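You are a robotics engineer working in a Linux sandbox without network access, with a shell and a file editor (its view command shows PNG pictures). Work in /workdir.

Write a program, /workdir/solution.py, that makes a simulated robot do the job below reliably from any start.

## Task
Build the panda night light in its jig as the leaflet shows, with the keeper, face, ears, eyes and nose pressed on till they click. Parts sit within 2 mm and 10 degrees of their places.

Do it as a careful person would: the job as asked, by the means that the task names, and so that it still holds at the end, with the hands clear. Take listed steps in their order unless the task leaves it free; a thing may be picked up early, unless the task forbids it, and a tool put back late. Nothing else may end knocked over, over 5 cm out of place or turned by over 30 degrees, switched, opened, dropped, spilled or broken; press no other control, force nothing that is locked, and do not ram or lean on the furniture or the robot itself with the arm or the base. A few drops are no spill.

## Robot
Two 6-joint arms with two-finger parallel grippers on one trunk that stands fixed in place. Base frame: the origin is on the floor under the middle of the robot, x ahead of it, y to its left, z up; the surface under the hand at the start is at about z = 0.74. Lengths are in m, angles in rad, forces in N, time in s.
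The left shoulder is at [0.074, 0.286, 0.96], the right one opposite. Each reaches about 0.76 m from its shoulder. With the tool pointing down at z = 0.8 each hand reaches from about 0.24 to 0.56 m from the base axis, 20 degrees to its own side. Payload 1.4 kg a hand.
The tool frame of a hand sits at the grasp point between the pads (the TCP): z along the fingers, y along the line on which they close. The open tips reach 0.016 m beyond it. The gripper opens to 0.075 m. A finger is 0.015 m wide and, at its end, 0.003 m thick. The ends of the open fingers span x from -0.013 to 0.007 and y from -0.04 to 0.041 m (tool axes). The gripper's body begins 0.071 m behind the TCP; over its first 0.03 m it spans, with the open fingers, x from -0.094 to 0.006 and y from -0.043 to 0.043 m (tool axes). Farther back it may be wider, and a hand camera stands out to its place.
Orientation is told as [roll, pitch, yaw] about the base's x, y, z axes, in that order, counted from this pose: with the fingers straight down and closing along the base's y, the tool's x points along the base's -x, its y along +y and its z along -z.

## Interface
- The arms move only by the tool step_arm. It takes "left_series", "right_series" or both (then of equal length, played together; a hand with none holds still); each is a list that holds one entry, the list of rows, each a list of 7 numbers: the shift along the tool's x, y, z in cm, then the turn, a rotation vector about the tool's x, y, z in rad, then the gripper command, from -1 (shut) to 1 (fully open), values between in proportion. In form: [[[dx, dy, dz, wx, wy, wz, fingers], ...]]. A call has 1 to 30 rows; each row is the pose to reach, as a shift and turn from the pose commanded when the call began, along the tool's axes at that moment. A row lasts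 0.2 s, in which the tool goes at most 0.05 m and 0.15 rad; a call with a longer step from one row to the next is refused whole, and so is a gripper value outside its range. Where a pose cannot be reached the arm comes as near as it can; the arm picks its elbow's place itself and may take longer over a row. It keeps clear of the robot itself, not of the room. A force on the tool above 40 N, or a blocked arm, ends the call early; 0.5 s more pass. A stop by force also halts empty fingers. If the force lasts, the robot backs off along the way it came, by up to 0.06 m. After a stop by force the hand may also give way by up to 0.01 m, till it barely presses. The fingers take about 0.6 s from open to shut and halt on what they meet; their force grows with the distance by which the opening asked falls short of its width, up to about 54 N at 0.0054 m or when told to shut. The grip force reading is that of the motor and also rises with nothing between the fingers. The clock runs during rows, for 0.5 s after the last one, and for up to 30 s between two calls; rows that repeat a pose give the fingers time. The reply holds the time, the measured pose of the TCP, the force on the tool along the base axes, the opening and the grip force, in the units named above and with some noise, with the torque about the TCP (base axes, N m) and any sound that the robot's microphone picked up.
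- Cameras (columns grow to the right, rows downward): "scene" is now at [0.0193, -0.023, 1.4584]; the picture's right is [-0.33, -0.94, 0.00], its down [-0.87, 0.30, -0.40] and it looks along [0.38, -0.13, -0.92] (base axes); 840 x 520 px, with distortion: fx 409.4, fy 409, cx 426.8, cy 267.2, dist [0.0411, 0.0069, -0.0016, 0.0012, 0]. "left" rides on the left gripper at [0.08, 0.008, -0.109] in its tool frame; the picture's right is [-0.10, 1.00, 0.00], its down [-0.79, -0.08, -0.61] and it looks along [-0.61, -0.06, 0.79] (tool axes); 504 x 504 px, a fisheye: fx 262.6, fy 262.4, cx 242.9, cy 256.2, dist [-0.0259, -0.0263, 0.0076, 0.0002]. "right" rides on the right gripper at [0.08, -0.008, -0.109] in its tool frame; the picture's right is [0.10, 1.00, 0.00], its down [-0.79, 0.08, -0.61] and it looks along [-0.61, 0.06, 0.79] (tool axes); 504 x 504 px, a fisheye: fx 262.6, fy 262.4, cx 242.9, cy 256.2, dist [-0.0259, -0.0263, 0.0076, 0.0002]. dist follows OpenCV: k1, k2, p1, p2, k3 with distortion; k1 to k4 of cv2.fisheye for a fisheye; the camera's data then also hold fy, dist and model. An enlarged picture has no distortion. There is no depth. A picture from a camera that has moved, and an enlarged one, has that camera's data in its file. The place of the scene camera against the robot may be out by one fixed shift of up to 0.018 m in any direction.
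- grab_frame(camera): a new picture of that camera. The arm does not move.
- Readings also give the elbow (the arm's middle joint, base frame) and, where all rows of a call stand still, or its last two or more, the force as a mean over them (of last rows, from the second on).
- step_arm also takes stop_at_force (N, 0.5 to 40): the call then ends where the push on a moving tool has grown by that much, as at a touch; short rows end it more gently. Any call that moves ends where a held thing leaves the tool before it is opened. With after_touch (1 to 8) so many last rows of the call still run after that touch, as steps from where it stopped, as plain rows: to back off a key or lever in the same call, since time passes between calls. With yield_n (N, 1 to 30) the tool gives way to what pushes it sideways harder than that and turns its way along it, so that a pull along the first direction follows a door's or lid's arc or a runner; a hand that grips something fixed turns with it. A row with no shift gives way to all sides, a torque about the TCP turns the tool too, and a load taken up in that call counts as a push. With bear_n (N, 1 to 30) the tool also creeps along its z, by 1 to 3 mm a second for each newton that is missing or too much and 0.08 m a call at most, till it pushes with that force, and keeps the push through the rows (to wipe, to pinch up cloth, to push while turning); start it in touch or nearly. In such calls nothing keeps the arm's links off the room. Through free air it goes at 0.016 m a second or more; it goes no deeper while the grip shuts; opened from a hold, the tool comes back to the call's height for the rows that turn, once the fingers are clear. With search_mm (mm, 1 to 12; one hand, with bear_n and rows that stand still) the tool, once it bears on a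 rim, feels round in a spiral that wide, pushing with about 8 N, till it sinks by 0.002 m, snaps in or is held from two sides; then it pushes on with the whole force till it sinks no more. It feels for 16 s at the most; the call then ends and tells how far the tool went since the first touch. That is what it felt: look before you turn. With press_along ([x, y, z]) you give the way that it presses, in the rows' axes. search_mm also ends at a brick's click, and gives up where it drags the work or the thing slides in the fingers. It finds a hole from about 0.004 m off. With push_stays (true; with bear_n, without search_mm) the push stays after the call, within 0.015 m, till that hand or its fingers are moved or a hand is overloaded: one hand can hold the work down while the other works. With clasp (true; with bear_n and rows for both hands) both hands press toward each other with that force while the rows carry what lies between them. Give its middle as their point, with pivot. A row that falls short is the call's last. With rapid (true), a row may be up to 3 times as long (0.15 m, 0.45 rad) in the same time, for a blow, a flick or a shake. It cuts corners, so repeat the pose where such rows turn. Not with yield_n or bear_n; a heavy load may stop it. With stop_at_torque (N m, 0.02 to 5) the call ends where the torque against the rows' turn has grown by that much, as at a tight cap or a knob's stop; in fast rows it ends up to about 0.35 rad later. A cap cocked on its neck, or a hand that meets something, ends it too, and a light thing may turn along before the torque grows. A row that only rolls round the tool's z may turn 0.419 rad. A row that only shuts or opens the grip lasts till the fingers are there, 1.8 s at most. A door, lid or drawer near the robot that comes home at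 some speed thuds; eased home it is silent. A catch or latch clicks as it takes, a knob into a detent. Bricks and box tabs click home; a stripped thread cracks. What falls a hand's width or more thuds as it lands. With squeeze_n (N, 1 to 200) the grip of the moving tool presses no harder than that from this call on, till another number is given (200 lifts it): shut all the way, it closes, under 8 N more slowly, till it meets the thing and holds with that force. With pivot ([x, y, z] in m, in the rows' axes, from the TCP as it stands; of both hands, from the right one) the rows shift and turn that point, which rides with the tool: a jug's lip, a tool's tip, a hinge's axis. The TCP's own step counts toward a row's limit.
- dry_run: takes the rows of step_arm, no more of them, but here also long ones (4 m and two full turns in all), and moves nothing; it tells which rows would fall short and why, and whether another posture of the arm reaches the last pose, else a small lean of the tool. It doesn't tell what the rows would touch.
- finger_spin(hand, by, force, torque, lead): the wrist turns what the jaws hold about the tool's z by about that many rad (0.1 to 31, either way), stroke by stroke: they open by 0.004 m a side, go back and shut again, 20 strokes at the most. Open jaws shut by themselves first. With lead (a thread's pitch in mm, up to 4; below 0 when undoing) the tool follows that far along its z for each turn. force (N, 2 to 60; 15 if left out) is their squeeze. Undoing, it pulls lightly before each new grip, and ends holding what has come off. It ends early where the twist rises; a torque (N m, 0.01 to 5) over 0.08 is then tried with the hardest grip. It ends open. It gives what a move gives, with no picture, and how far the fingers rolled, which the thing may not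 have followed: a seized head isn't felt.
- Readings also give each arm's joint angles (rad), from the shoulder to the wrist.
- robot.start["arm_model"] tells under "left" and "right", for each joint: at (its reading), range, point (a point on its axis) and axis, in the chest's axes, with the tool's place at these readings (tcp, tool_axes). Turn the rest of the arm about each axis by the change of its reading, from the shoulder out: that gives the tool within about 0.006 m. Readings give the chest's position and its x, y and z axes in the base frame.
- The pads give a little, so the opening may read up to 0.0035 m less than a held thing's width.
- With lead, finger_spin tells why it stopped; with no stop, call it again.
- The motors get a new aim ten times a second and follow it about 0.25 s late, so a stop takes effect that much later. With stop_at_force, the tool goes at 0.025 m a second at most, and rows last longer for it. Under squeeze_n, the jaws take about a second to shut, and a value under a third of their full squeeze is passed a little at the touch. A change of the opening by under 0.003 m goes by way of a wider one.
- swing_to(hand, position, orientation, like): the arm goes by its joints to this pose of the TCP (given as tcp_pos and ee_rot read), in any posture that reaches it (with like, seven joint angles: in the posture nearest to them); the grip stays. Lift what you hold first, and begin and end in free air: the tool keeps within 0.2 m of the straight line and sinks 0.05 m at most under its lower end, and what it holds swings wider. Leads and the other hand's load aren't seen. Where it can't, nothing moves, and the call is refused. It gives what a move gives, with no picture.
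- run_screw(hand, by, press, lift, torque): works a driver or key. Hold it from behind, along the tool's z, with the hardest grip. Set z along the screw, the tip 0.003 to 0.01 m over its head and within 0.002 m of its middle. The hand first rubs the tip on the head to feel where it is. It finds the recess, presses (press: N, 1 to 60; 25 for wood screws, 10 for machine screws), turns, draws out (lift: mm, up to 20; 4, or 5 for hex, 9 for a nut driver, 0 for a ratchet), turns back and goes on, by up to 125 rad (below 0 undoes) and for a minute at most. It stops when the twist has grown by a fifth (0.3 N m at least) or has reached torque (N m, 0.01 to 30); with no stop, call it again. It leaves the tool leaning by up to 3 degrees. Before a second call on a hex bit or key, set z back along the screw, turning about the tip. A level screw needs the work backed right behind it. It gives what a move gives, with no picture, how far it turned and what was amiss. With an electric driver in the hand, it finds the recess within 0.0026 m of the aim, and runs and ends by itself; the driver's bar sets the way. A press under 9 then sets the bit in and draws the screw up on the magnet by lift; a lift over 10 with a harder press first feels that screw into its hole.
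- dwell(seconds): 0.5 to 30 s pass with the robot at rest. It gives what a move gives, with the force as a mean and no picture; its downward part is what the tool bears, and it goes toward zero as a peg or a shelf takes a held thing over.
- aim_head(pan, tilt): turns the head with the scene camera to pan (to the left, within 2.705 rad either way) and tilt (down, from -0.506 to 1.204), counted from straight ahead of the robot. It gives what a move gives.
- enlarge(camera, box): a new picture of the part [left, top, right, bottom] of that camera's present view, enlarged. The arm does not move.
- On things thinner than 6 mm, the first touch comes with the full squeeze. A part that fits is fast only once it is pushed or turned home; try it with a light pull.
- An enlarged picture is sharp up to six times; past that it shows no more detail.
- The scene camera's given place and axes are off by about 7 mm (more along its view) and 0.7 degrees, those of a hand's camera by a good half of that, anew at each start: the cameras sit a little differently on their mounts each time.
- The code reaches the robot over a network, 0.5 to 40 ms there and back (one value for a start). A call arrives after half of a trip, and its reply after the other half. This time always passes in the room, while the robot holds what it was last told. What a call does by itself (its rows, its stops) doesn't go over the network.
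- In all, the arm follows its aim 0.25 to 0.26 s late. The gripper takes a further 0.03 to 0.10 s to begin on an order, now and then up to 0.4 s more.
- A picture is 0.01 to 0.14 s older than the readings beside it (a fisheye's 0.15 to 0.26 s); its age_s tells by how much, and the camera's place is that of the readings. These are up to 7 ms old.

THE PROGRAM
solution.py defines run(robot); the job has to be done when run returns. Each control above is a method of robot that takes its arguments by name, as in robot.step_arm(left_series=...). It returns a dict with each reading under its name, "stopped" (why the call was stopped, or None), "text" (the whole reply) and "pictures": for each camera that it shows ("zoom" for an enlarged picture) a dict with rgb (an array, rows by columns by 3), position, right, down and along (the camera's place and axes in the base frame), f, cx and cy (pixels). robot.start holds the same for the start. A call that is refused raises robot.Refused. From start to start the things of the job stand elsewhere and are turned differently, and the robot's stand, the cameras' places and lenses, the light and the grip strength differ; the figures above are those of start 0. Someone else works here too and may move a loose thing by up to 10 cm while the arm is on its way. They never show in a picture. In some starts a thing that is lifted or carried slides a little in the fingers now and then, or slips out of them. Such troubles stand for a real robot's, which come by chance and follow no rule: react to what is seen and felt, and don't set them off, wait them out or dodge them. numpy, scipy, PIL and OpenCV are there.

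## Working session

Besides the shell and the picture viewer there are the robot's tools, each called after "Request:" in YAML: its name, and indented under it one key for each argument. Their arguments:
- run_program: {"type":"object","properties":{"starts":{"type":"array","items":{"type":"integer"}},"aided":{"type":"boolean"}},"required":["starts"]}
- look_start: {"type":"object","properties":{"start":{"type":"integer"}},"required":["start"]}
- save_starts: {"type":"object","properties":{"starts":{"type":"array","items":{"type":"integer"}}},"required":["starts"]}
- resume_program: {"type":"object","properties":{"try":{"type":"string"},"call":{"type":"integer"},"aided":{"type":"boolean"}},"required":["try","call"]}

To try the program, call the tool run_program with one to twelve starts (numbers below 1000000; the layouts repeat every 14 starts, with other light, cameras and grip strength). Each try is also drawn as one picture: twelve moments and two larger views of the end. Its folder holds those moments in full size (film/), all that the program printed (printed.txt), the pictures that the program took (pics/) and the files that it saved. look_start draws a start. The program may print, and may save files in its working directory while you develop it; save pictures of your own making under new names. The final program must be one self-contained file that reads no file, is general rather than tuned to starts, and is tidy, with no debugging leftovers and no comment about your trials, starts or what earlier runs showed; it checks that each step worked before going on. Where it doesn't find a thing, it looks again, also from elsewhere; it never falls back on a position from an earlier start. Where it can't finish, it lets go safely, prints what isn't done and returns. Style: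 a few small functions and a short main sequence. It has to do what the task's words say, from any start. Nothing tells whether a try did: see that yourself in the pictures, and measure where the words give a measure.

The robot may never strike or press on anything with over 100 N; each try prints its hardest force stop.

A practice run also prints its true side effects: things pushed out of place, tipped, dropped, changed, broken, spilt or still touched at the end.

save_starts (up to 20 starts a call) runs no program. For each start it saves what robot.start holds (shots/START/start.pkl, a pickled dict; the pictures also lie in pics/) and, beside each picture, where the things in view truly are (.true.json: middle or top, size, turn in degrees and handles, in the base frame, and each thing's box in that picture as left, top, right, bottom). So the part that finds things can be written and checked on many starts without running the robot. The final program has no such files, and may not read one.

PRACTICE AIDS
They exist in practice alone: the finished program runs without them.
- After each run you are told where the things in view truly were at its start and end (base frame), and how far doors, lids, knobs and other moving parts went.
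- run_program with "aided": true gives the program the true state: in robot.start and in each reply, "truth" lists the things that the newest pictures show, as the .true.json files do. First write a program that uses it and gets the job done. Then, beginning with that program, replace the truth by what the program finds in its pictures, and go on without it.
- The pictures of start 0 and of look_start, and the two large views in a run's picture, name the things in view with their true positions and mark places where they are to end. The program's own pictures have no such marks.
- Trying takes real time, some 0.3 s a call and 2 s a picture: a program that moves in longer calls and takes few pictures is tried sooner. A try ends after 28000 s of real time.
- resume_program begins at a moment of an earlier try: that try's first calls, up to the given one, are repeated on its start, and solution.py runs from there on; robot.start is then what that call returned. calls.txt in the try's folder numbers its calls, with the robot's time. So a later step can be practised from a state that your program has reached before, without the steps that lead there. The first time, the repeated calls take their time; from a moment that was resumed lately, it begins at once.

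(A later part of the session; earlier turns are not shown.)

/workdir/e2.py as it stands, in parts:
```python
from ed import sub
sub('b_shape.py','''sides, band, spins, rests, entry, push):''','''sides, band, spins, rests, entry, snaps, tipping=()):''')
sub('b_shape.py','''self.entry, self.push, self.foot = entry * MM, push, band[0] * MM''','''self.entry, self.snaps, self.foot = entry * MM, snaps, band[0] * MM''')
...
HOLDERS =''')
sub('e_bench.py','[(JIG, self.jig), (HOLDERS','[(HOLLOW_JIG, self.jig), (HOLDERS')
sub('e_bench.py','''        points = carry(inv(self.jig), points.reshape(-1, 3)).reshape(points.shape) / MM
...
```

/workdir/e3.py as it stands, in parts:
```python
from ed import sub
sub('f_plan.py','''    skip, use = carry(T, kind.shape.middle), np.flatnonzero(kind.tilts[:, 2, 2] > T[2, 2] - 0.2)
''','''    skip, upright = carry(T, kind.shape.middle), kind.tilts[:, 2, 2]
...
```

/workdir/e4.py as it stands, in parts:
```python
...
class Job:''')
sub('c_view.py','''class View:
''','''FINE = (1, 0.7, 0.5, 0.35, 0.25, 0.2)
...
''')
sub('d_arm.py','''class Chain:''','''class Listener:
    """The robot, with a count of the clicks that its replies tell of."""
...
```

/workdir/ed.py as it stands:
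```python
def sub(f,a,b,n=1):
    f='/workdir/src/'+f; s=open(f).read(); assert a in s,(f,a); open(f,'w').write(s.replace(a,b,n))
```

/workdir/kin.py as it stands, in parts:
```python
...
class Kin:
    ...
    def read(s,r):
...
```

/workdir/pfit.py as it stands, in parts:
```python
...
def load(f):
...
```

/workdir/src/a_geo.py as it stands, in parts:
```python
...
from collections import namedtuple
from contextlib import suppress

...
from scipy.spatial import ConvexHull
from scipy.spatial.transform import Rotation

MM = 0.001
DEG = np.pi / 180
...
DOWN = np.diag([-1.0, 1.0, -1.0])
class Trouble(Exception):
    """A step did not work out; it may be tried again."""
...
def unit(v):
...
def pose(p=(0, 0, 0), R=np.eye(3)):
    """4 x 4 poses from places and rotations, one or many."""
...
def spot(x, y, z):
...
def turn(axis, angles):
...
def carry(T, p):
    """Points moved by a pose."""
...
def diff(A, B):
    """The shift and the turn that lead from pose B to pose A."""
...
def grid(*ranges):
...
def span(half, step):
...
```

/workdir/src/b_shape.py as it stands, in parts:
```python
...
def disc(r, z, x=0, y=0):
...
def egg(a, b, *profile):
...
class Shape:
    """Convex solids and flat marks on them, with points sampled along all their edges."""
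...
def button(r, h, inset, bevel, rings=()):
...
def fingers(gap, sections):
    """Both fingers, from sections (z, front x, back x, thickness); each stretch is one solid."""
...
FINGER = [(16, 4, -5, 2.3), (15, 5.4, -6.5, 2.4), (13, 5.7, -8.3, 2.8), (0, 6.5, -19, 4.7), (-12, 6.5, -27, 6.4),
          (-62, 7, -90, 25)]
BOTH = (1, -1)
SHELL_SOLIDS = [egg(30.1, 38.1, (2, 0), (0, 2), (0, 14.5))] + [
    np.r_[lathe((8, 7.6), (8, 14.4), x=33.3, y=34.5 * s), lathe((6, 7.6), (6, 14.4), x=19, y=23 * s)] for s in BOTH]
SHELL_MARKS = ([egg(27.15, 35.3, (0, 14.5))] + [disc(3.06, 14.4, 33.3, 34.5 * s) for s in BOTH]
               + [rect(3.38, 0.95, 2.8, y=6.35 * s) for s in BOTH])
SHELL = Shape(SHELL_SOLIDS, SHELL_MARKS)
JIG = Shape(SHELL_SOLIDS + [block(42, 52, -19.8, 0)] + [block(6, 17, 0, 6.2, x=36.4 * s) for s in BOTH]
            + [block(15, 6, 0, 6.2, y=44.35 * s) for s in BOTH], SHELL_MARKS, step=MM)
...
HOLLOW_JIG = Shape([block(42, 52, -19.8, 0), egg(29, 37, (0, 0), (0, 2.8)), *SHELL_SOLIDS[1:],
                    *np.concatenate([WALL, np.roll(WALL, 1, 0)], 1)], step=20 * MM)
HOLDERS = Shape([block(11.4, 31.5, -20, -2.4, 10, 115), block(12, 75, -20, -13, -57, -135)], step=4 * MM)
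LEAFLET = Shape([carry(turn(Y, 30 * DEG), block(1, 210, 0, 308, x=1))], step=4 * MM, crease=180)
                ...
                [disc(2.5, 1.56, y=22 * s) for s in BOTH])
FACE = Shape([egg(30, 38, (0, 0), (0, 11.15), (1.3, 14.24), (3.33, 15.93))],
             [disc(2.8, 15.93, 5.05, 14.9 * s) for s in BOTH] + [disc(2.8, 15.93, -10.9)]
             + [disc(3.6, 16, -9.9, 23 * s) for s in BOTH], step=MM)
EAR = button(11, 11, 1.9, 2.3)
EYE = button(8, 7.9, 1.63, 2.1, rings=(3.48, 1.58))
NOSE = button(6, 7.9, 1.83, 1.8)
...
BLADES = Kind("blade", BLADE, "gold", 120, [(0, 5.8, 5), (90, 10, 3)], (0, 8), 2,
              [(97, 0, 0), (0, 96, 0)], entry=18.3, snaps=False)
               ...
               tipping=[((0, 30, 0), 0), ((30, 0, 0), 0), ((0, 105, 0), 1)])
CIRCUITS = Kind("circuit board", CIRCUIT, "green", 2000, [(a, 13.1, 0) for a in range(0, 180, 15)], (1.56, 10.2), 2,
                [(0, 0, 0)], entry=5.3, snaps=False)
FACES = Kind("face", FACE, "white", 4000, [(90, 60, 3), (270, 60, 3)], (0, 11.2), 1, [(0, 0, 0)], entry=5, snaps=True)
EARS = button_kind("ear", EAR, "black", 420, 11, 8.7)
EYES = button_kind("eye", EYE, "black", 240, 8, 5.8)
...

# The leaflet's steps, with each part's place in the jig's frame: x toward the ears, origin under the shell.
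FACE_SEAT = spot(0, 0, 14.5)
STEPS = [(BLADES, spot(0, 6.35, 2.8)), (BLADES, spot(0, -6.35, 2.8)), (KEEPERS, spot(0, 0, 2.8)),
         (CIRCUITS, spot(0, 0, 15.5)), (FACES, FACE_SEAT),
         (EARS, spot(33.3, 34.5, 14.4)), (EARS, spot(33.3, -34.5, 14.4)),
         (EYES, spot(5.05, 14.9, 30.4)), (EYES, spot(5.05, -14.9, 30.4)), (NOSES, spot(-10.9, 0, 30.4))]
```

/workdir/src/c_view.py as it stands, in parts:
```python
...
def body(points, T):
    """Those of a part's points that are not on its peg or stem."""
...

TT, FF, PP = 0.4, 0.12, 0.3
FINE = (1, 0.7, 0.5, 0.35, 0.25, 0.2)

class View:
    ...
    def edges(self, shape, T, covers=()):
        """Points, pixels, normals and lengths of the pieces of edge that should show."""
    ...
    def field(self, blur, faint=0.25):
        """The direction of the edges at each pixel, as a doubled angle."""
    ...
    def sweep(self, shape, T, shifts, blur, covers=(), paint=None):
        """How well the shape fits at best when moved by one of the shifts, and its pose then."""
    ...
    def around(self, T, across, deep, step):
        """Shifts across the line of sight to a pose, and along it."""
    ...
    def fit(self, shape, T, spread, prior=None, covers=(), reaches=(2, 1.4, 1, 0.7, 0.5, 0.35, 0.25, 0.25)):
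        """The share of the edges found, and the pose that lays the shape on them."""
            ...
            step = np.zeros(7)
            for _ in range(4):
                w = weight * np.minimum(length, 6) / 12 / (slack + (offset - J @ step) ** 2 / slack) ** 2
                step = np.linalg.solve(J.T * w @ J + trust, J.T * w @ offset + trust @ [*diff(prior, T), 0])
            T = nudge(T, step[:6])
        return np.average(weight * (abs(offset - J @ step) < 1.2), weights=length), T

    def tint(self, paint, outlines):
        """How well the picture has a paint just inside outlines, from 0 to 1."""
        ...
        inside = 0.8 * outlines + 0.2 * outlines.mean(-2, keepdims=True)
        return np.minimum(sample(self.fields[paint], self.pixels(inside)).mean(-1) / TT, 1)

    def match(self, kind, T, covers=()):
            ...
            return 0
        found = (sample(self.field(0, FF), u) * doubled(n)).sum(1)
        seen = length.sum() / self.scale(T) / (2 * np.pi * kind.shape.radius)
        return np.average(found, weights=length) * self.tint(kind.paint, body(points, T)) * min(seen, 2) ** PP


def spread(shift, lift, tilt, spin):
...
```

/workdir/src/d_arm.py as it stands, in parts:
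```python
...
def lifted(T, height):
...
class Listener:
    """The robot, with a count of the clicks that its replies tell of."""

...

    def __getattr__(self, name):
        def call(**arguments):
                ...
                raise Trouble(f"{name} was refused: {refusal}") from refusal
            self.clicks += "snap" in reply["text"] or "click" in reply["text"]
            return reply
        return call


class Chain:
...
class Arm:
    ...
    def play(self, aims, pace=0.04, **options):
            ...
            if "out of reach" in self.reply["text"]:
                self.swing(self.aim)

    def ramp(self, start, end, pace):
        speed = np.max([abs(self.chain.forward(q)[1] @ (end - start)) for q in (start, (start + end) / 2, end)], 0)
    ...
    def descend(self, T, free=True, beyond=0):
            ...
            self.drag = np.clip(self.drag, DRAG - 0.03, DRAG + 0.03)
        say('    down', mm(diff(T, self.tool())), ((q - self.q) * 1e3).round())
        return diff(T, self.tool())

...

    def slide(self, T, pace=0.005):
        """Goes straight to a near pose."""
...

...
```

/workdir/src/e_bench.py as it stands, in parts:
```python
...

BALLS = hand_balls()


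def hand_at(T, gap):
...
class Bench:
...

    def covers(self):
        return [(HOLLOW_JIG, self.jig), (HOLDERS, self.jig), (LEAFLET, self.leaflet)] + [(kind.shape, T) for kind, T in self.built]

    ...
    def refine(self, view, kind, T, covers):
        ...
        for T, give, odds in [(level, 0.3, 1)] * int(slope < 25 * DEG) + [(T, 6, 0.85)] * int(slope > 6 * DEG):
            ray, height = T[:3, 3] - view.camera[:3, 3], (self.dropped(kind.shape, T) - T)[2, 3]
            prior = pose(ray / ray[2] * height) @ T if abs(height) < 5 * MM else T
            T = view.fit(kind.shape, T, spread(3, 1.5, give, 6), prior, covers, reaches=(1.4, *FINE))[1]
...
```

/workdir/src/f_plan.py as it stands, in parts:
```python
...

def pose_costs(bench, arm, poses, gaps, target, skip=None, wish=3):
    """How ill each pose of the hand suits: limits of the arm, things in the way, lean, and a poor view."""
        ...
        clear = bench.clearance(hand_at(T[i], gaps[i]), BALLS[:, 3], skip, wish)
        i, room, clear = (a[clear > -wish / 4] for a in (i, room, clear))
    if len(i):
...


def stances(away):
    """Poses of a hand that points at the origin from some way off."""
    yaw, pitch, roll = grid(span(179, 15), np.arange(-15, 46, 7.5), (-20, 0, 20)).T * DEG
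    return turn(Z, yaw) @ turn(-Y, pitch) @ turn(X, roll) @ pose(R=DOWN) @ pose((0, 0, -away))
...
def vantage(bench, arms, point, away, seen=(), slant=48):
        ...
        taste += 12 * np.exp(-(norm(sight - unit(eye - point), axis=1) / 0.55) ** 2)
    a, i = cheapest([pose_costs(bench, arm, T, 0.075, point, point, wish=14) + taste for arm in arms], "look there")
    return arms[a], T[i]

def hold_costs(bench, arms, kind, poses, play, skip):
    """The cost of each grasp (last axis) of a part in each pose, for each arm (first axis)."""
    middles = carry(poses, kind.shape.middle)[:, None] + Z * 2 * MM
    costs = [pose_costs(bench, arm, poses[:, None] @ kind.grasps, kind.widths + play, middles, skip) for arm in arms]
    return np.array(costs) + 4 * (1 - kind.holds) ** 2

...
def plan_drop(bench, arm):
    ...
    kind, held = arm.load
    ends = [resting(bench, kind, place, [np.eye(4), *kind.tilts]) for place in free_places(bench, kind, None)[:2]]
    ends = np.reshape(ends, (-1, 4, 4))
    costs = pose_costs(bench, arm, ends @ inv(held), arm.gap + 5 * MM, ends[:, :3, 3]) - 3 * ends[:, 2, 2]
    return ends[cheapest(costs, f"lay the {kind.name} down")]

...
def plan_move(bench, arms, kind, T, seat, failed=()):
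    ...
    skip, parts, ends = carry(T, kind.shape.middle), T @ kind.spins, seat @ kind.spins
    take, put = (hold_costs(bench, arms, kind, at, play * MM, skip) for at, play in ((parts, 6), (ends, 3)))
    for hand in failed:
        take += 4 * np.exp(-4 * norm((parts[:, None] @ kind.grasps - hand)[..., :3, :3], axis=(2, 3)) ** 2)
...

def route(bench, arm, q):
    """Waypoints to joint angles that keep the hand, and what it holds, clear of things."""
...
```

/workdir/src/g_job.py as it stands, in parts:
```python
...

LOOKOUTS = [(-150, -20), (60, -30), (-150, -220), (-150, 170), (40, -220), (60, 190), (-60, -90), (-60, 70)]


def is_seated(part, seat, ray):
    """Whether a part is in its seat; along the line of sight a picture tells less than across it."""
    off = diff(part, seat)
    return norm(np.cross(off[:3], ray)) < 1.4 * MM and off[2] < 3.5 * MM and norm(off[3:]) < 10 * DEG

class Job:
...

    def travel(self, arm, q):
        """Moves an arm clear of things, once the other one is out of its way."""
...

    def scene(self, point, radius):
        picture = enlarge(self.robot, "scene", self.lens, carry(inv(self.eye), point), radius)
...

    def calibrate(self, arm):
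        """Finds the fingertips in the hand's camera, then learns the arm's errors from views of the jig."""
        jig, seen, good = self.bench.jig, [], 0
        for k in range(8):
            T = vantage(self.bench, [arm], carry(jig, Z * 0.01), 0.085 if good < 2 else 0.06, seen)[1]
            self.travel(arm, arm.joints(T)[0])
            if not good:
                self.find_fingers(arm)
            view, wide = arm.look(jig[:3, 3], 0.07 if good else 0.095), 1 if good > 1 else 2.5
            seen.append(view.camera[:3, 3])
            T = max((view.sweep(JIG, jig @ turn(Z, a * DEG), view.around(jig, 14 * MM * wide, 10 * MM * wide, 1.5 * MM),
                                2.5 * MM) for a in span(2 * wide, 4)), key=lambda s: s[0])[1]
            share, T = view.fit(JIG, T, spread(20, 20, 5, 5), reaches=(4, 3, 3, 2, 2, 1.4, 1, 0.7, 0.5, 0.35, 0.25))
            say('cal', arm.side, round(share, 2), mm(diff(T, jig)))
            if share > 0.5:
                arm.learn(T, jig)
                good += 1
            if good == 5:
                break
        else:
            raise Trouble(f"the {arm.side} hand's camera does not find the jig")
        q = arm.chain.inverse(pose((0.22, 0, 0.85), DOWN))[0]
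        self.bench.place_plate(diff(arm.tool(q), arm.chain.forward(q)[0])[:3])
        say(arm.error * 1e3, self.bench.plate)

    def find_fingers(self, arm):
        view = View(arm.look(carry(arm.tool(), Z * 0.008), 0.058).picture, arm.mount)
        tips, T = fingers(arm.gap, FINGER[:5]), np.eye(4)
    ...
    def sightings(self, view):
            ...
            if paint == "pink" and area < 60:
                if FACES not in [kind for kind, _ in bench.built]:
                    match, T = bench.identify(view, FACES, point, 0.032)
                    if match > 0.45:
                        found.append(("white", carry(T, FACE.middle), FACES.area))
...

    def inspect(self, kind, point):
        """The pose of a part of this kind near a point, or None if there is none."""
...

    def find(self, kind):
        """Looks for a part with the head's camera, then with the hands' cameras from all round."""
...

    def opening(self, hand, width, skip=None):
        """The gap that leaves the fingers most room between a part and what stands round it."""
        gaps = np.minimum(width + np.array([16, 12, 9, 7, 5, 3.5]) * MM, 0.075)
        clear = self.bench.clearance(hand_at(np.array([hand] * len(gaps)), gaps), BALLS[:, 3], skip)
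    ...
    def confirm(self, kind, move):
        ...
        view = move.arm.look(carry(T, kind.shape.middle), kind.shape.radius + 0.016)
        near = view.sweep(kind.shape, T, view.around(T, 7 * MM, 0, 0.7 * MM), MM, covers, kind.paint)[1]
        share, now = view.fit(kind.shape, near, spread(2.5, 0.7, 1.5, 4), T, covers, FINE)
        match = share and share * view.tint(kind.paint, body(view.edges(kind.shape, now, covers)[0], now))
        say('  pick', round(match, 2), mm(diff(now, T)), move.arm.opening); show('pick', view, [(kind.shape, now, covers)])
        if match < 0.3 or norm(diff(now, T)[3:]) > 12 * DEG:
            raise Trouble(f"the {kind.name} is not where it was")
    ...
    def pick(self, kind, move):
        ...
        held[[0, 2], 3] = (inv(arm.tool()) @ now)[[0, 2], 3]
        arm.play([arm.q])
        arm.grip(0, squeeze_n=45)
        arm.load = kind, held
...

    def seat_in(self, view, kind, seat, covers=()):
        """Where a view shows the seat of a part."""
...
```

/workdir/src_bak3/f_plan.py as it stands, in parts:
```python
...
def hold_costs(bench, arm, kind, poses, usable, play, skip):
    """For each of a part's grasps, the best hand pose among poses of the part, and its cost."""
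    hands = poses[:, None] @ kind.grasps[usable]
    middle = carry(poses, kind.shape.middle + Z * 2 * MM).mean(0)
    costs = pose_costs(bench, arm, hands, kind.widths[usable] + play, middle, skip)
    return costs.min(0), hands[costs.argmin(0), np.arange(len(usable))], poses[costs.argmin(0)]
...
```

```bash
cd /workdir; python3 - <<'EOF'
from ed import sub
# ---- shapes
sub('b_shape.py','''FACE = Shape([egg(30, 38, (0, 0), (0, 11.15), (1.3, 14.24), (3.33, 15.93))],
             [disc(2.8, 15.93, 5.05, 14.9 * s) for s in BOTH] + [disc(2.8, 15.93, -10.9)]
             + [disc(3.6, 16, -9.9, 23 * s) for s in BOTH], step=MM)
EAR = button(11, 11, 1.9, 2.3)
EYE = button(8, 7.9, 1.63, 2.1, rings=(3.48, 1.58))''','''FACE_SEAT = spot(0, 0, 14.5)
FACE_SOLID = egg(30, 38, (0, 0), (0, 11.15), (1.3, 14.24), (3.33, 15.93))
FACE_MARKS = ([disc(2.8, 15.93, 5.05, 14.9 * s) for s in BOTH] + [disc(2.8, 15.93, -10.9)]
              + [disc(3.6, 16, -9.9, 23 * s) for s in BOTH])
FACE = Shape([FACE_SOLID], FACE_MARKS, step=MM)
HEAD = Shape([np.r_[SHELL_SOLIDS[0], carry(FACE_SEAT, FACE_SOLID)], *SHELL_SOLIDS[1:]],
             [*SHELL_MARKS[1:3], *(carry(FACE_SEAT, mark) for mark in FACE_MARKS)])
EAR = button(10.9, 10.9, 1.85, 2.25)
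EYE = button(7.95, 7.9, 1.6, 2.1, rings=(3.48, 1.58))''')
sub('b_shape.py',"""origin under the shell.
FACE_SEAT = spot(0, 0, 14.5)
""","""origin under the shell.
""")
sub('b_shape.py',"for a in range(0, 180, 15)], (1.56, 10.2), 2,","for a in range(0, 180, 15)], (4, 10.2), 2,")
# ---- view
sub('c_view.py',"TT, FF, PP = 0.4, 0.12, 0.3\n","")
sub('c_view.py',"/ TT, 1)","/ 0.4, 1)"); sub('c_view.py',"field(0, FF)","field(0, 0.12)")
sub('c_view.py',"""/ (2 * np.pi * kind.shape.radius)""","""/ (4.25 * MM * np.sqrt(kind.area))"""); sub('c_view.py',"** PP","** 0.3")
# ---- bench
sub('e_bench.py',"""            ray, height = T[:3, 3] - view.camera[:3, 3], (self.dropped(kind.shape, T) - T)[2, 3]
""","""            ray, nearby = T[:3, 3] - view.camera[:3, 3], pose(np.array([0 * X, X, -X, Y, -Y]) * 4 * MM) @ T
            height = min(((self.dropped(kind.shape, near) - T)[2, 3] for near in nearby), key=abs)
""")
sub('e_bench.py',"""    def covers(self):""","""    def has(self, kind):
        return any(built is kind for built, _ in self.built)

    def covers(self):""")
sub('e_bench.py',"""        return [(HOLLOW_JIG, self.jig), (HOLDERS, self.jig), (LEAFLET, self.leaflet)] + [(kind.shape, T) for kind, T in self.built]""",
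"""        built = [(kind.shape, T) for kind, T in self.built]
        return [(HOLLOW_JIG, self.jig), (HOLDERS, self.jig), (LEAFLET, self.leaflet), *built]""")
# ---- arm
sub('d_arm.py',"""            self.clicks += "snap" in reply["text"] or "click" in reply["text"]
""","""            sounds = " ".join(line for line in reply["text"].splitlines() if "heard" in line)
            self.clicks = max(0, self.clicks + ("snap" in sounds or "click" in sounds) - ("pop" in sounds))
""")
sub('d_arm.py','''with a count of the clicks that its replies tell of."""''','''with a count of the clicks that its replies tell of; a pop undoes one."""''')
sub('d_arm.py',"""                self.swing(self.aim)

""","""                self.resync()

    def resync(self):
        try:
            self.swing(self.aim)
        except Trouble:
            self.swing(self.q)

""")
s=open('src/d_arm.py').read(); i=s.index("    def slide(self")
s=s[:i]+'''    def bend(self, force):
        """How far the joints' springs must be wound for the hand to bear down with a force."""
        return self.chain.forward(self.q)[1][2] * -force / STIFFNESS

    def slide(self, T, pace=0.005, force=0):
        """Goes straight to a near pose."""
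        step, rows = self.joints(T)[0] - self.q, int(norm(diff(T, self.tool())[:3]) / pace) + 2
        self.play(self.q + self.bend(force) + np.clip(3 * step, -DRAG, DRAG) + np.linspace(0 * step, step, rows))

    def rise(self, height):
        self.slide(lifted(self.tool(), height))

    def press(self, *forces):
        """Bears down on what the hand touches, harder and harder till it clicks."""
        for force in forces:
            if self.robot.clicks:
                return
            bend = self.bend(force)
            with suppress(Stopped):
                self.play([self.q + bend + np.clip(bend, -DRAG, DRAG)] * 2, 0.008)
            say('  press', force, 'z %.1f' % (self.tool()[2, 3] / MM), self.reply[self.side + '_contact_force'])

    def relax(self):
        self.play([self.q] * 2)


'''
open('src/d_arm.py','w').write(s)
# ---- plan
sub('f_plan.py',"def pose_costs(bench, arm, poses, gaps, target, skip=None, wish=3):","def pose_costs(bench, arm, poses, gaps, target, skip=None, wish=3, least=-0.75):")
sub('f_plan.py',"a[clear > -wish / 4]","a[clear > least]")
sub('f_plan.py',"point, point, wish=14)","point, point, 14, 2)")
sub('f_plan.py','''def stances(away):
    """Poses of a hand that points at the origin from some way off."""
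    yaw, pitch, roll = grid(span(179, 15), np.arange(-15, 46, 7.5), (-20, 0, 20)).T * DEG''','''def stances(away, rolls=(-20, 0, 20)):
    """Poses of a hand that points at the origin from some way off."""
    yaw, pitch, roll = grid(span(179, 15), np.arange(-30, 46, 7.5), rolls).T * DEG''')
sub('f_plan.py','''def hold_costs(bench, arms, kind, poses, play, skip):''','''def outlooks(bench, arm):
    """Joint angles, with the hand all over the board, at which its camera sees the jig."""
    places = carry(bench.jig, grid((-140, -40, 60), span(200, 100), [65]) * MM)
    T = (pose(places)[:, None] @ stances(0)).reshape(-1, 4, 4)
    jig = carry(inv(T @ arm.mount), bench.jig[:3, 3])
    T = T[(unit(jig)[:, 2] > 0.8) & (unit(jig)[:, 1] < 0.12) & (abs(norm(jig, axis=1) - 0.22) < 0.07)]
    return arm.joints(T[pose_costs(bench, arm, T, 0.075, carry(bench.jig, Z * 0.02), wish=20) < 3])[0]


def hold_costs(bench, arms, kind, poses, play, skip, least=-0.75):''')
sub('f_plan.py',"""    costs = [pose_costs(bench, arm, poses[:, None] @ kind.grasps, kind.widths + play, middles, skip) for arm in arms]
""","""    hands = poses[:, None] @ kind.grasps
    costs = [pose_costs(bench, arm, hands, kind.widths + play, middles, skip, least=least) for arm in arms]
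""")
sub('f_plan.py',"""    take, put = (hold_costs(bench, arms, kind, at, play * MM, skip) for at, play in ((parts, 6), (ends, 3)))
""","""    take, put = hold_costs(bench, arms, kind, parts, 6 * MM, skip), hold_costs(bench, arms, kind, ends, 4 * MM, skip, 0.5)
""")
sub('f_plan.py',"""    ends = [resting(bench, kind, place, [np.eye(4), *kind.tilts]) for place in free_places(bench, kind, None)[:2]]
    ends = np.reshape(ends, (-1, 4, 4))
    costs = pose_costs(bench, arm, ends @ inv(held), arm.gap + 5 * MM, ends[:, :3, 3]) - 3 * ends[:, 2, 2]
""","""    tilts = [pose(R=(arm.tool() @ held)[:3, :3]), *kind.tilts]
    ends = np.reshape([resting(bench, kind, place, tilts) for place in free_places(bench, kind, None)], (-1, 4, 4))
    costs = pose_costs(bench, arm, ends @ inv(held), arm.gap + 5 * MM, ends[:, :3, 3] + Z * 0.01) - 3 * ends[:, 2, 2]
""")
sub('f_plan.py','''def route(bench, arm, q):''','''def limbs(arm, T):
    """The middles of a few balls round a hand and its forearm."""
    hand = hand_at(T, 0.02)[:, COARSE]
    wrist = hand[:, BALLS[COARSE, 3].argmax(), None]
    return np.concatenate([hand, wrist + (arm.chain.point[0] + 0.22 * Z - wrist) * [[0.3], [0.55]]], 1)


def plan_hold(bench, arm, other, hands, costs, ear):
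    """Which of the poses of a hand at an ear to take, and a pose for the other hand that holds the face down."""
    spots = carry(bench.jig, np.array([[-18, 0, 30.4], [-3, 0, 30.4], [-3, 25, 30.4], [-3, -25, 30.4]]) * MM)
    spots = spots[norm(spots - ear, axis=1) > 0.048]
    holds = (pose(spots)[:, None] @ stances(0.016, (-35, -20, 0, 20, 35))).reshape(-1, 4, 4)
    own = pose_costs(bench, other, lifted(holds, 4 * MM), 0, carry(holds, other.mount[:3, 3]) - 0.01 * Z)
    holds, own, home = holds[own < 12], own[own < 12], limbs(other, other.tool()[None])
    above, radii = limbs(other, lifted(holds, 0.03)), np.r_[BALLS[COARSE, 3], 55, 55]
    swept = np.concatenate([limbs(other, holds), *(above + k * (home - above) for k in (0, 0.2, 0.45))], 1)
    totals = np.full((len(hands), len(holds)), np.inf)
    for i in np.argsort(costs)[:min(40, np.isfinite(costs).sum())]:
        sight = np.linspace(ear, carry(hands[i], arm.mount[:3, 3]), 6)
        balls = np.vstack([*limbs(arm, np.array([hands[i], lifted(hands[i], 0.033)])), sight])
        gaps = cdist(swept.reshape(-1, 3), balls) / MM - np.r_[radii, radii, [0] * 6]
        clear = (gaps.min(1).reshape(len(holds), -1) - np.tile(radii, 4)).min(1)
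        totals[i] = np.where(clear > 5, costs[i] + own + (np.maximum(30 - clear, 0) / 8) ** 2, np.inf)
    i, j = cheapest(totals, "hold the face down")
    say('  hold', totals[i, j].round(1), costs[i].round(1), own[j].round(1), carry(inv(bench.jig) @ holds[j], Z * 0.016) / MM, holds[j][:3, 2], hands[i][:3, 2])
    return i, holds[j]


def route(bench, arm, q):''')
sub('e_bench.py',"BALLS = hand_balls()\n","BALLS = hand_balls()\nCOARSE = (BALLS[:, 3] > 14) | (BALLS[:, 4] > 0) & np.isin(BALLS[:, 2], (6, -12, -32))\n")
sub('a_geo.py',"from scipy.spatial.transform","from scipy.spatial.distance import cdist\nfrom scipy.spatial.transform")
sub('a_geo.py',"import suppress","import contextmanager, suppress")
# ---- job
s=open('src/g_job.py').read()
a=s.index("    def calibrate(self"); b=s.index("        q = arm.chain.inverse(pose((0.22")
s=s[:a]+'''    def calibrate(self, arm):
        """Finds the fingertips in the hand's camera, then learns the arm's errors from views of the jig."""
        jig, seen, been, good = self.bench.jig, [], [], 0
        for _ in range(11):
            if good:
                q = outlooks(self.bench, arm)
                q = q[cdist(q, been, "seuclidean", V=[0.25, 0.25, 0.25, 1, 1, 3]).min(1).argmax()]
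            else:
                q = arm.joints(vantage(self.bench, [arm], carry(jig, Z * 0.01), 0.085, seen)[1])[0]
            self.travel(arm, q)
            if not good:
                self.find_fingers(arm)
            view, wide = arm.look(jig[:3, 3], 0.095), 1.2 if good > 2 else 2.5
            seen, been = seen + [view.camera[:3, 3]], been + [q]
            shifts = view.around(jig, 14 * MM * wide, 10 * MM * wide, 1.5 * MM)
            T = max((view.sweep(JIG, jig @ turn(Z, a * DEG), shifts, 2.5 * MM) for a in span(2 * wide, 4)),
                    key=lambda s: s[0])[1]
            share, T = view.fit(JIG, T, spread(20, 20, 5, 5), reaches=(4, 3, 3, 2, 2, 1.4, 1, 0.7, 0.5, 0.35, 0.25))
            say('cal', arm.side, round(share, 2), mm(diff(T, jig)))
            if share > 0.52:
                arm.learn(T, jig)
                good += 1
            if good == 7:
                break
        if good < 4:
            raise Trouble(f"the {arm.side} hand's camera does not find the jig")
'''+s[b:]
s=s.replace("""                if FACES not in [kind for kind, _ in bench.built]:
                    match, T = bench.identify(view, FACES, point, 0.032)
                    if match > 0.45:""","""                if not bench.has(FACES):
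                    match, T = bench.identify(view, FACES, point, 0.032)[0]
                    if match > 0.45:""")
a=s.index("    def inspect(self"); b=s.index("    def find(self")
s=s[:a]+'''    def watch(self, point, radius, seen=(), slant=48):
        """A close view of a place from one of the hands."""
        arm, T = vantage(self.bench, self.arms, point, 0.028 + radius * 0.6, seen, slant)
        arm.opening = 0.075
        self.travel(arm, arm.joints(T)[0])
        return arm.look(point, radius)

    def inspect(self, kind, point):
        """The pose of a part of this kind near a point, or None if there is none."""
        seen, best = [], (0.5, None)
        for _ in range(3):
            view = self.watch(point, kind.shape.radius + 0.022, seen)
            seen.append(view.camera[:3, 3])
            alike = [EARS, EYES] if kind.paint == "black" else [kind]
            match, T, winner = max(((*self.bench.identify(view, k, point, 0.014)[0], k) for k in alike), key=lambda f: f[0])
            say('inspect', winner.name, round(match, 2), (inv(self.bench.jig) @ T)[:3, 3] / MM, 'tilt', round(np.arccos(T[2, 2] * .99999) / DEG)); show('inspect', view, [(winner.shape, T, self.bench.covers())])
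            if match > best[0]:
                best = match, T if winner is kind else None
            if match > 0.7 or len(seen) > 1 and best[0] <= 0.5:
                break
        return best[1]

'''+s[b:]
s=s.replace("""        share, now = view.fit(kind.shape, near, spread(2.5, 0.7, 1.5, 4), T, covers, FINE)
        match = share and share * view.tint(kind.paint, body(view.edges(kind.shape, now, covers)[0], now))
""","""        now = view.fit(kind.shape, near, spread(2.5, 1.6, 1.5, 4), T, covers, FINE)[1]
        match = view.match(kind, now, covers)
""").replace("view.around(T, 7 * MM, 0, 0.7 * MM), MM, covers, kind.paint)","view.around(T, 7 * MM, 3 * MM, 0.7 * MM), MM, covers, kind.paint)").replace("if match < 0.3 or","if match < 0.42 or")
s=s.replace("""        for _ in range(4):
            left = arm.descend(hand, free=False)
            if norm(left[:2]) < 1.6 * MM and abs(left[2]) < 1.8 * MM:
""","""        for within in (1.6, 2, 2.8):
            left = arm.descend(hand, free=False)
            say('  left', left[:3] / MM)
            if max(norm(left[:2]), abs(left[2])) < within * MM:
""").replace("""        arm.play([arm.q])
        arm.grip(0, squeeze_n=45)""","""        arm.relax()
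        arm.grip(0, squeeze_n=45)""")
s=s.replace('''    def opening(self, hand, width, skip=None):''','''    def opening(self, hand, width, skip, plays=(16, 12, 9, 7, 5, 3.5)):''').replace("np.array([16, 12, 9, 7, 5, 3.5])","np.array(plays)")
a=s.index("    def seat_in(self")
s=s[:a]+'''    def seat_in(self, view, seat, covers):
        """Where a view shows the seat of a part."""
        jig, closed = self.bench.jig, self.bench.has(FACES)
        covers = [*covers, *((kind.shape, T) for kind, T in self.bench.built[5 if closed else 0:])]
        coarse, fine = (HEAD, HEAD) if closed else (JIG, SHELL)
        T = view.sweep(coarse, jig, view.around(jig, 7 * MM, 3 * MM, 0.7 * MM), 1.2 * MM, covers)[1]
        share, T = view.fit(coarse, T, spread(3, 3, 1, 1.5), covers=covers)
        share2, T = view.fit(fine, T, spread(1, 0.5, 0.3, 1), covers=covers, reaches=FINE)
        SEEN[:] = [(fine, T, covers)], [share, share2]
        if share < 0.3:
            show('lost', view, SEEN[0]); say('  lost', share, share2)
            raise Trouble("the work is not to be seen in the jig")
        return T @ inv(jig) @ seat

    def sight(self, kind, move):
        """Looks at the held part over the work: its pose, its seat, and the way to the camera."""
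        arm = move.arm
        self.check_grip(move)
        view = arm.look((move.end[:3, 3] + carry(self.bench.jig, Z * 0.02)) / 2, 0.06 if kind is FACES else 0.05)
        part = self.grasped(arm, view)
        other = self.other(arm)
        seat = self.seat_in(view, move.end, [(kind.shape, part), (fingers(other.gap, FINGER), other.tool())])
        say('  sight', np.array(SEEN[1]), 'seat', mm(diff(seat, move.end))[:3], 'part', mm(diff(part, seat))); show('sight', view, [(kind.shape, part)] + SEEN[0])
        return part, seat, unit(view.camera[:3, 3] - part[:3, 3])

    def insert(self, kind, move):
        """Sets the held part into its seat; after a miss, what the touch showed corrects the aim."""
        arm, shift, tip = move.arm, np.zeros(3), Z * kind.shape.corners[:, 2].min()
        for k in range(16):
            if k % 4 == 0:
                entry = pose(Z * kind.entry) @ self.sight(kind, move)[1] @ inv(arm.load[1])
            hand = pose(shift) @ entry
            arm.descend(hand, free=False, beyond=min(kind.entry + 4 * MM, 13 * MM))
            depth = (hand - arm.tool())[2, 3]
            if kind is not BLADES:
                arm.press(min(10 + k, 18) if kind.snaps else 7)
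            elif depth > 2.6 * MM:
                arm.slide(pose(-Z * (kind.entry + 3 * MM)) @ hand)
                arm.press(8)
            arm.relax()
            say('  PECK', k, 'depth %.1f %.1f' % (depth / MM, (hand - arm.tool())[2, 3] / MM), 'shift', shift / MM)
            if self.robot.clicks:
                return
            part, seat, ray = self.sight(kind, move)
            if is_seated(kind, part, seat, ray):
                return arm.press(*PUSHES * kind.snaps)
            miss = carry(part, tip) - carry(seat, tip + Z * kind.entry)
            if miss[2] > -4 * MM:
                bias = ray * np.clip(miss[2] * ray[2] / (ray[2] ** 2 + 0.07), -3 * MM, 3 * MM)
                shift = (shift - (miss - bias) * (0.8 if k == 0 else 0.55)) * [1, 1, 0] + Z * bias[2]
            if norm(shift[:2]) > 7 * MM:
                break
            arm.rise(0.008 - miss[2])
            if k % 4 == 3:
                arm.hover(pose(shift + Z * 0.007) @ entry, MM)
        raise Trouble(f"the {kind.name} does not go in")

    @contextmanager
    def steadied(self, kind, arm, hands, gap, seat, above):
        """Brings a hand over a seat in the best of some poses, whose number it gives. An ear's tab has nothing
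        under it, so for an ear the other hand holds the face down meanwhile."""
        other, ear = self.other(arm), seat[:3, 3] + Z * 0.008
        costs = pose_costs(self.bench, arm, hands, gap, ear)
        if kind is not EARS:
            i = cheapest(costs, f"reach the {kind.name}'s seat")[0]
            self.arrive(arm, pose(Z * above) @ hands[i], 0.007)
            yield i
            return
        i, hold = plan_hold(self.bench, arm, other, hands, costs, ear)
        self.arrive(arm, pose(Z * above) @ hands[i], 0.007)
        try:
            other.opening = 0
            other.prepare(hold)
            self.follow(other, other.joints(lifted(hold, 0.026))[0])
            left = other.descend(hold, free=False, beyond=6 * MM)
            say('  holding', mm(diff(other.tool(), hold)))
            other.press(HOLD)
            yield i
        finally:
            other.rise(0.025)
            self.retire(other)

    def seat(self, kind, move):
        """Brings the held part to its seat and lets go of it there."""
        arm, ends = move.arm, move.end @ kind.spins
        with self.steadied(kind, arm, ends @ inv(arm.load[1]), move.width + 4 * MM, move.end, kind.entry) as i:
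            self.insert(kind, move._replace(end=ends[i]))
            self.release(arm)

    def thumb(self, kind, arm, seat):
        """Presses a part home with the shut fingertips."""
        hands = seat @ pose(Z * (kind.shape.corners[:, 2].max() + 2 * MM)) @ stances(0.016)
        arm.opening = 0
        with self.steadied(kind, arm, hands, 0, seat, 0) as i:
            arm.descend(hands[i], free=False, beyond=6 * MM)
            arm.press(10, *PUSHES)
            arm.rise(0.025)

    def sits(self, kind, seat):
        """Whether a hand's camera shows a part in its seat."""
        view = self.watch(carry(seat, Z * 0.008), 0.05, slant=33)
        there = self.seat_in(view, seat, [(kind.shape, seat)])
        covers = [(HOLLOW_JIG, there @ inv(seat) @ self.bench.jig)]
        near = view.sweep(kind.shape, there, view.around(there, 4 * MM, 0, 0.5 * MM), 0.8 * MM, covers, kind.paint)[1]
        T = view.fit(kind.shape, near, spread(2, 2, 3, 3), there, covers, FINE)[1]
        say('  sits', round(view.match(kind, T, covers), 2), mm(diff(T, there))); show('sits', view, [(kind.shape, T, covers)] + SEEN[0])
        return view.match(kind, T, covers) > 0.45 and is_seated(kind, T, there, unit(view.camera[:3, 3] - T[:3, 3]))

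    def is_home(self, kind, move):
        """Whether a part has clicked or, if it is one that does not, lies in its seat."""
        for _ in range(3):
            if self.robot.clicks:
                return True
            if not self.sits(kind, move.end):
                return False
            if not kind.snaps:
                return True
            self.thumb(kind, move.arm, move.end)
        return bool(self.robot.clicks)

    def drag(self, kind, move):
        """Draws a part over the bench with the shut fingers on its top."""
        arm = move.arm
        arm.opening = 0
        self.arrive(arm, move.hand, 0.012)
        hand = pose((self.confirm(kind, move) - move.part)[:3, 3]) @ move.hand
        arm.descend(hand, free=False, beyond=0.005)
        goal = (arm.tool() + move.end - move.part)[:3, 3]
        for gain in (1.1, 1.6, 2):
            left = (goal - arm.tool()[:3, 3]) * [1, 1, 0]
            if norm(left) > 4 * MM:
                arm.slide(pose(left * gain) @ arm.tool(), 0.003, force=4)
                say('  dragged', mm(diff(arm.tool(), hand))[:3], mm(diff(move.end, move.part))[:3], arm.reply[arm.side + '_contact_force'])
        arm.relax()
        arm.rise(0.025)

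    def release(self, arm):
        arm.relax()
        kind, held = arm.load
        arm.grip(self.opening(arm.tool(), arm.gap + MM, carry(arm.tool() @ held, kind.shape.middle), (6, 4.5, 3)))
        arm.load = None
        arm.rise(0.025)

    def set_down(self, arm, end):
        hand = end @ inv(arm.load[1])
        self.arrive(arm, hand, 0.007)
        arm.descend(lifted(hand, -0.001), free=False)
        self.release(arm)

    def recover(self, arm):
        """After a trouble: lays down what the hand still holds, and lifts the hand clear."""
        if arm.load and (self.robot.clicks or arm.gap < MM):
            return self.release(arm)
        arm.rise(0.025)
        if arm.load:
            self.set_down(arm, plan_drop(self.bench, arm))

    def perform(self, kind, move):
        """Makes one move; returns where the part lies then, if that is on the bench."""
        if move.way == "drag":
            self.drag(kind, move)
        else:
            self.pick(kind, move)
            if move.way == "seat":
                return self.seat(kind, move)
            self.set_down(move.arm, move.end)
        return self.inspect(kind, carry(move.end, kind.shape.middle))

    def install(self, kind, place):
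        """Brings a part to its seat, by way of the mat where it has to be turned upright."""
        seat, T, failed, self.robot.clicks = self.bench.jig @ place, None, [], 0
        for _ in range(10):
            T = self.find(kind) if T is None else T
            move = plan_move(self.bench, self.arms, kind, T, seat, failed)
            say('PLAN', kind.name, round(move.cost, 1), move.arm.side, move.way, 'lean', np.arccos(-.99999 * np.array([move.hand[2, 2], (move.end @ inv(move.part) @ move.hand)[2, 2]])) / DEG, 'grip', (inv(move.hand) @ move.part)[:3, 3] / MM, move.width, 'endtilt', round(np.arccos(move.end[2, 2] * .99999) / DEG), 't', move.arm.reply['time'])
            try:
                T = self.perform(kind, move)
            except Trouble as trouble:
                say('TROUBLE', trouble)
                T, failed = None, failed + [move.hand]
                self.recover(move.arm)
            if move.way == "seat" and self.is_home(kind, move):
                say('DONE', kind.name, self.robot.clicks, move.arm.reply['time'])
                return self.bench.built.append((kind, seat))
            if len(failed) > 2: break
        raise Trouble(f"the {kind.name} is not in")
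'''
s=s.replace('''def is_seated(part, seat, ray):''','''HOLD, PUSHES = 12, (14, 18, 22, 25)  # N


def is_seated(kind, part, seat, ray):''').replace("""    return norm(np.cross(off[:3], ray)) < 1.4 * MM and off[2] < 3.5 * MM and norm(off[3:]) < 10 * DEG""",
"""    return (norm(np.cross(off[:3], ray)) < (2.2 if kind.snaps else 1.4) * MM and off[2] < 3.5 * MM
            and norm(off[3:]) * kind.shape.radius < 2.4 * MM)""").replace("(-60, 70)]\n\n\n","(-60, 70)]\n")
a=s.index("    def travel(self"); b=s.index("    def scene(self")
s=s[:a]+'''    def other(self, arm):
        return self.arms[arm is self.arms[0]]

    def travel(self, arm, q):
        """Moves an arm clear of things, once the other one is out of its way."""
        self.retire(self.other(arm))
        self.follow(arm, q)

    def follow(self, arm, q):
        arm.play(np.repeat(route(self.bench, arm, q), 2, axis=0), 0.025 if arm.load else 0.04)

    def retire(self, arm):
        if norm(arm.aim - self.home(arm)) > 0.01:
            self.follow(arm, self.home(arm))
            arm.swing(self.home(arm))

    def park(self):
        for arm in self.arms:
            self.retire(arm)

'''+s[b:]
open('src/g_job.py','w').write(s)
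sub('d_arm.py',"        say('    down', mm(diff(T, self.tool())), ((q - self.q) * 1e3).round())\n","")
EOF
cat t8.py
```

```text
from dv import *
import json,sys
HID={0:[('ear',.179,-.32,.7485,180),('nose',.179,-.052,.747,0)],2:[('nose',.515,-.262,.747,0)],10:[('nose',.51,-.191,.747,0)],12:[('nose',.631,-.067,.747,0)],11:[('eye',.593,.005,.747,0)]}
KIND={'blade':BLADES,'keeper':KEEPERS,'circuit':CIRCUITS,'panda face':FACES,'ear':EARS,'eye':EYES,'nose':NOSES}
def world(s,az=0):
    class R: start=pickle.load(open(f'shots/{s}/start.pkl','rb'))
    arms=[Arm(R,side) for side in('left','right')]
    seen={}
    for n in (s,s+14):
      for c in ['scene','left','right']:
        try:
            for t in json.load(open(f'shots/{n}/pics/000_{c}.true.json'))['things']: seen[(t['name'],tuple(t['centre']))]=t
        except FileNotFoundError: pass
    if s+14 in(14,16,18,20,21,24,25,26,27):
        for t in pickle.load(open(f'runs/014_start{s+14}/log.pkl','rb'))['truth']: seen[(t['name'],tuple(t['centre']))]=t
    ts=list(seen.values()); b=[(.3,-.055),(.4,-.005),(.4,-.105),(.35,-.005),(.45,-.005),(.4,-.055),(.4,-.005),(.4,-.105),(.35,-.055),(.3,-.005),(.4,-.005),(.5,.045),(.5,-.055),(.5,-.005)][s]
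    J=pose([b[0]+.035,b[1],.772]); lf=[t for t in ts if 'night light leaflet' in t['name']]
    L=pose([lf[0]['centre'][0]-.077,lf[0]['centre'][1],.74])@turn(Z,(lf[0]['yaw']+90)*DEG) if lf else J@spot(160,0,-32)
    B=Bench(J,L); parts=[]
    ts=[t for t in ts if any(w in t['name'] for w in('panda','keeper','mains blade','green circuit'))]+[dict(name=n,centre=[x,y,z],yaw=0,tilt=tl) for n,x,y,z,tl in HID.get(s,[])]
    for t in ts:
        k=[v for n,v in KIND.items() if t['name'].endswith(n) or n in t['name'] and n in('circuit',)]
        if not k: continue
        k=k[0]; R_=turn(Z,(t['yaw']+90)*DEG)
        if t['tilt']>5: R_=turn(Z,az)@turn(Y,t['tilt']*DEG)@(turn(Z,(t['yaw']+90)*DEG-az) if k is FACES else np.eye(4))
        T=pose(np.array(t['centre'])-carry(R_,k.shape.middle))@R_
        if not any(norm(T[:2,3]-p[1][:2,3])<.004 for p in parts): parts.append((k,T))
    return B,arms,parts
def play(s,az=0,only=None):
    B,arms,parts=world(s,az); out=[]
    for kind,place in STEPS:
        c=[p for p in parts if p[0] is kind]
        if not c: out.append(kind.name[:3]+'?'); B.built.append((kind,B.jig@place)); continue
        parts=[p for p in parts if p is not c[0]]; T=c[0][1]; txt=f'{kind.name[:3]}'+(f'({np.arccos(T[2,2]*.9999)/DEG:.0f})' if T[2,2]<.99 else '')
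        for n in range(5 if only is None or kind in only else 0):
            B.loose=[B.prism(*p) for p in parts+[(kind,T)]]
            try: m=plan_move(B,arms,kind,T,B.jig@place)
            except Trouble: txt+=' NO'; break
            txt+=f' {m.arm.side[0]}{m.cost:.0f}/{np.arccos(-m.hand[2,2]*.9999)/DEG:.0f}'+{'seat':'','mat':'>%.0f'%(np.arccos(m.end[2,2]*.9999)/DEG),'drag':'~'}[m.way]
            if m.way=='seat': break
            T=m.end
            if m.way=='mat':
                k=np.abs(kind.tilts[:,2]-T[2]).sum(1); k2=np.abs((kind.tilts@turn(Z,np.pi))[:,2]-T[2]).sum(1); k[:]=np.minimum(np.abs(kind.tilts[:,2,:3]-T[2,:3]).sum(1),np.abs((kind.tilts@turn(Z,np.pi))[:,2,:3]-T[2,:3]).sum(1)); j=k.argmin()
                if kind.falls[j]!=j:
                    ax=unit(np.cross(T[:3,2],Z)); d=np.arccos(T[2,2])-np.arccos(kind.tilts[kind.falls[j]][2,2]); T=B.dropped(kind.shape,nudge(T,np.r_[0,0,0,ax*d]))
        out+=[txt]*(len(txt)>10 or ' NO' in txt or '(' in txt); B.built.append((kind,B.jig@place))
    print(s,' | '.join(out),'%.0fs'%time.process_time(),flush=True)
if __name__=='__main__':
    for s in map(int,sys.argv[1:]): play(s)
```

```bash
cd /workdir; python3 - <<'EOF'
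from ed import sub
sub('g_job.py',"costs = pose_costs(self.bench, arm, hands, gap, ear)","costs = pose_costs(self.bench, arm, pose(Z * 2 * MM) @ hands, gap, ear)")
s=open('t8.py').read()
s=s.replace("""            if m.way=='seat': break
""","""            if m.way=='seat':
                if kind is EARS:
                    o=arms[m.arm is arms[0]]; o.q=o.chain.inverse(pose((0.2, 0.4 if o.side == "left" else -0.4, 1.02), DOWN))[0]
                    H=m.end@kind.spins@inv(m.part)@m.hand; e=m.end[:3,3]+Z*.008; t0=time.process_time()
                    try: plan_hold(B,m.arm,o,H,pose_costs(B,m.arm,pose(Z*2*MM)@H,m.width+4*MM,e),e)
                    except Trouble: txt+=' NOHOLD'
                    m.arm.load=kind,inv(m.hand)@m.part; m.arm.q=m.arm.joints(m.end@inv(m.arm.load[1]))[0]; m.arm.gap=m.width
                    try: plan_drop(B,m.arm)
                    except Trouble: txt+=' NODROP'
                    m.arm.load=None
                break
""").replace("for s in map(int,sys.argv[1:]): play(s)","for s in map(int,sys.argv[1:]): play(s,only=[globals()[k] for k in os.environ['ONLY'].split()] if 'ONLY' in os.environ else None)")
open('t8.py','w').write(s)
EOF
(ONLY=EARS python3 t8.py 5 8 9 1 2 3 4 > a.txt &  ONLY=EARS python3 t8.py 0 6 7 10 11 12 13 > b.txt; wait); cat a.txt b.txt | sed 's/  */ /g'; python3 - <<'EOF'
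from t8 import *
for s in (9,11):
    B,arms,p=world(s)
    for a in arms: t=time.time(); print(len(outlooks(B,a)),time.time()-t)
EOF
```

```text
 hold 1.6 0.6 0.9 [-3. 25. 30.4] [ 0.17 -0.38 -0.91] [-0.19 0.33 -0.92]
5 bla? | ear r1/15 NOHOLD 3s
 hold 12.6 0.8 4.4 [-18. -0. 30.4] [ 0.63 -0.18 -0.76] [ 0. 0. -1.]
 hold 1.8 0.0 1.7 [-3. 25. 30.4] [ 0.05 -0.58 -0.81] [ 0. 0. -1.]
8 5s
 hold 1.8 0.0 1.7 [-3. 25. 30.4] [ 0.05 -0.58 -0.81] [ 0. 0. -1.]
9 ear r1/8 NOHOLD 8s
 hold 4.1 2.4 1.7 [-3. 25. 30.4] [-0.11 -0.57 -0.81] [ 0. 0. -1.]
1 kee(90) | ear r3/15 NOHOLD | nos(179) 10s
 hold 1.8 0.0 1.7 [-3. 25. 30.4] [ 0.05 -0.58 -0.81] [ 0. 0. -1.]
2 kee(28) | ear r1/8 NOHOLD | eye(90) 12s
 hold 1.8 0.0 1.7 [ -3. -25. 30.4] [ 0.05 0.58 -0.81] [ 0. 0. -1.]
 hold 1.8 0.0 1.7 [-3. 25. 30.4] [ 0.05 -0.58 -0.81] [ 0. 0. -1.]
3 kee(90) | fac(20) | eye(179) 14s
 hold 4.7 3.8 0.9 [-18. -0. 30.4] [ 0.41 0.07 -0.91] [-0.1 -0.37 -0.92]
 hold 4.2 3.3 0.9 [-18. 0. 30.4] [ 0.41 -0.07 -0.91] [-0.1 0.37 -0.92]
4 bla? | bla? | eye(45) 16s
 hold 1.8 0.0 1.7 [ -3. -25. 30.4] [ 0.05 0.58 -0.81] [ 0. 0. -1.]
 hold 2.0 0.3 1.7 [-3. 25. 30.4] [-0.11 -0.57 -0.81] [-0.22 0.13 -0.97]
0 ear(179) r59/20~ r27/30>97 r11/15>33 r1/18 37s
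 hold 5.1 0.2 1.7 [-18. 0. 30.4] [ 0.55 0.19 -0.81] [ 0. 0. -1.]
 hold 7.3 3.8 2.7 [-3. 25. 30.4] [-0.06 -0.61 -0.79] [ 0.25 -0.07 -0.97]
6 fac(22) | ear(179) r27/30>97 l10/30>33 r1/18 57s
 hold 1.8 0.0 1.7 [-3. 25. 30.4] [ 0.05 -0.58 -0.81] [ 0. 0. -1.]
7 ear r1/8 NOHOLD | eye(45) 59s
 hold 5.4 0.6 4.4 [-3. 25. 30.4] [ 0.34 -0.56 -0.76] [-0.18 0.18 -0.97]
10 ear r3/15 NOHOLD | ear(34) r2/19 61s
11 bla? | bla? | ear l13/30 NOHOLD | ear l12/30 NOHOLD 62s
12 ear r11/30 NOHOLD | ear r12/30 NOHOLD 63s
13 ear(179) NO | ear NO | eye(45) 79s
897 0.07340836524963379
917 0.07227754592895508
623 0.04798603057861328
423 0.04207777976989746
```

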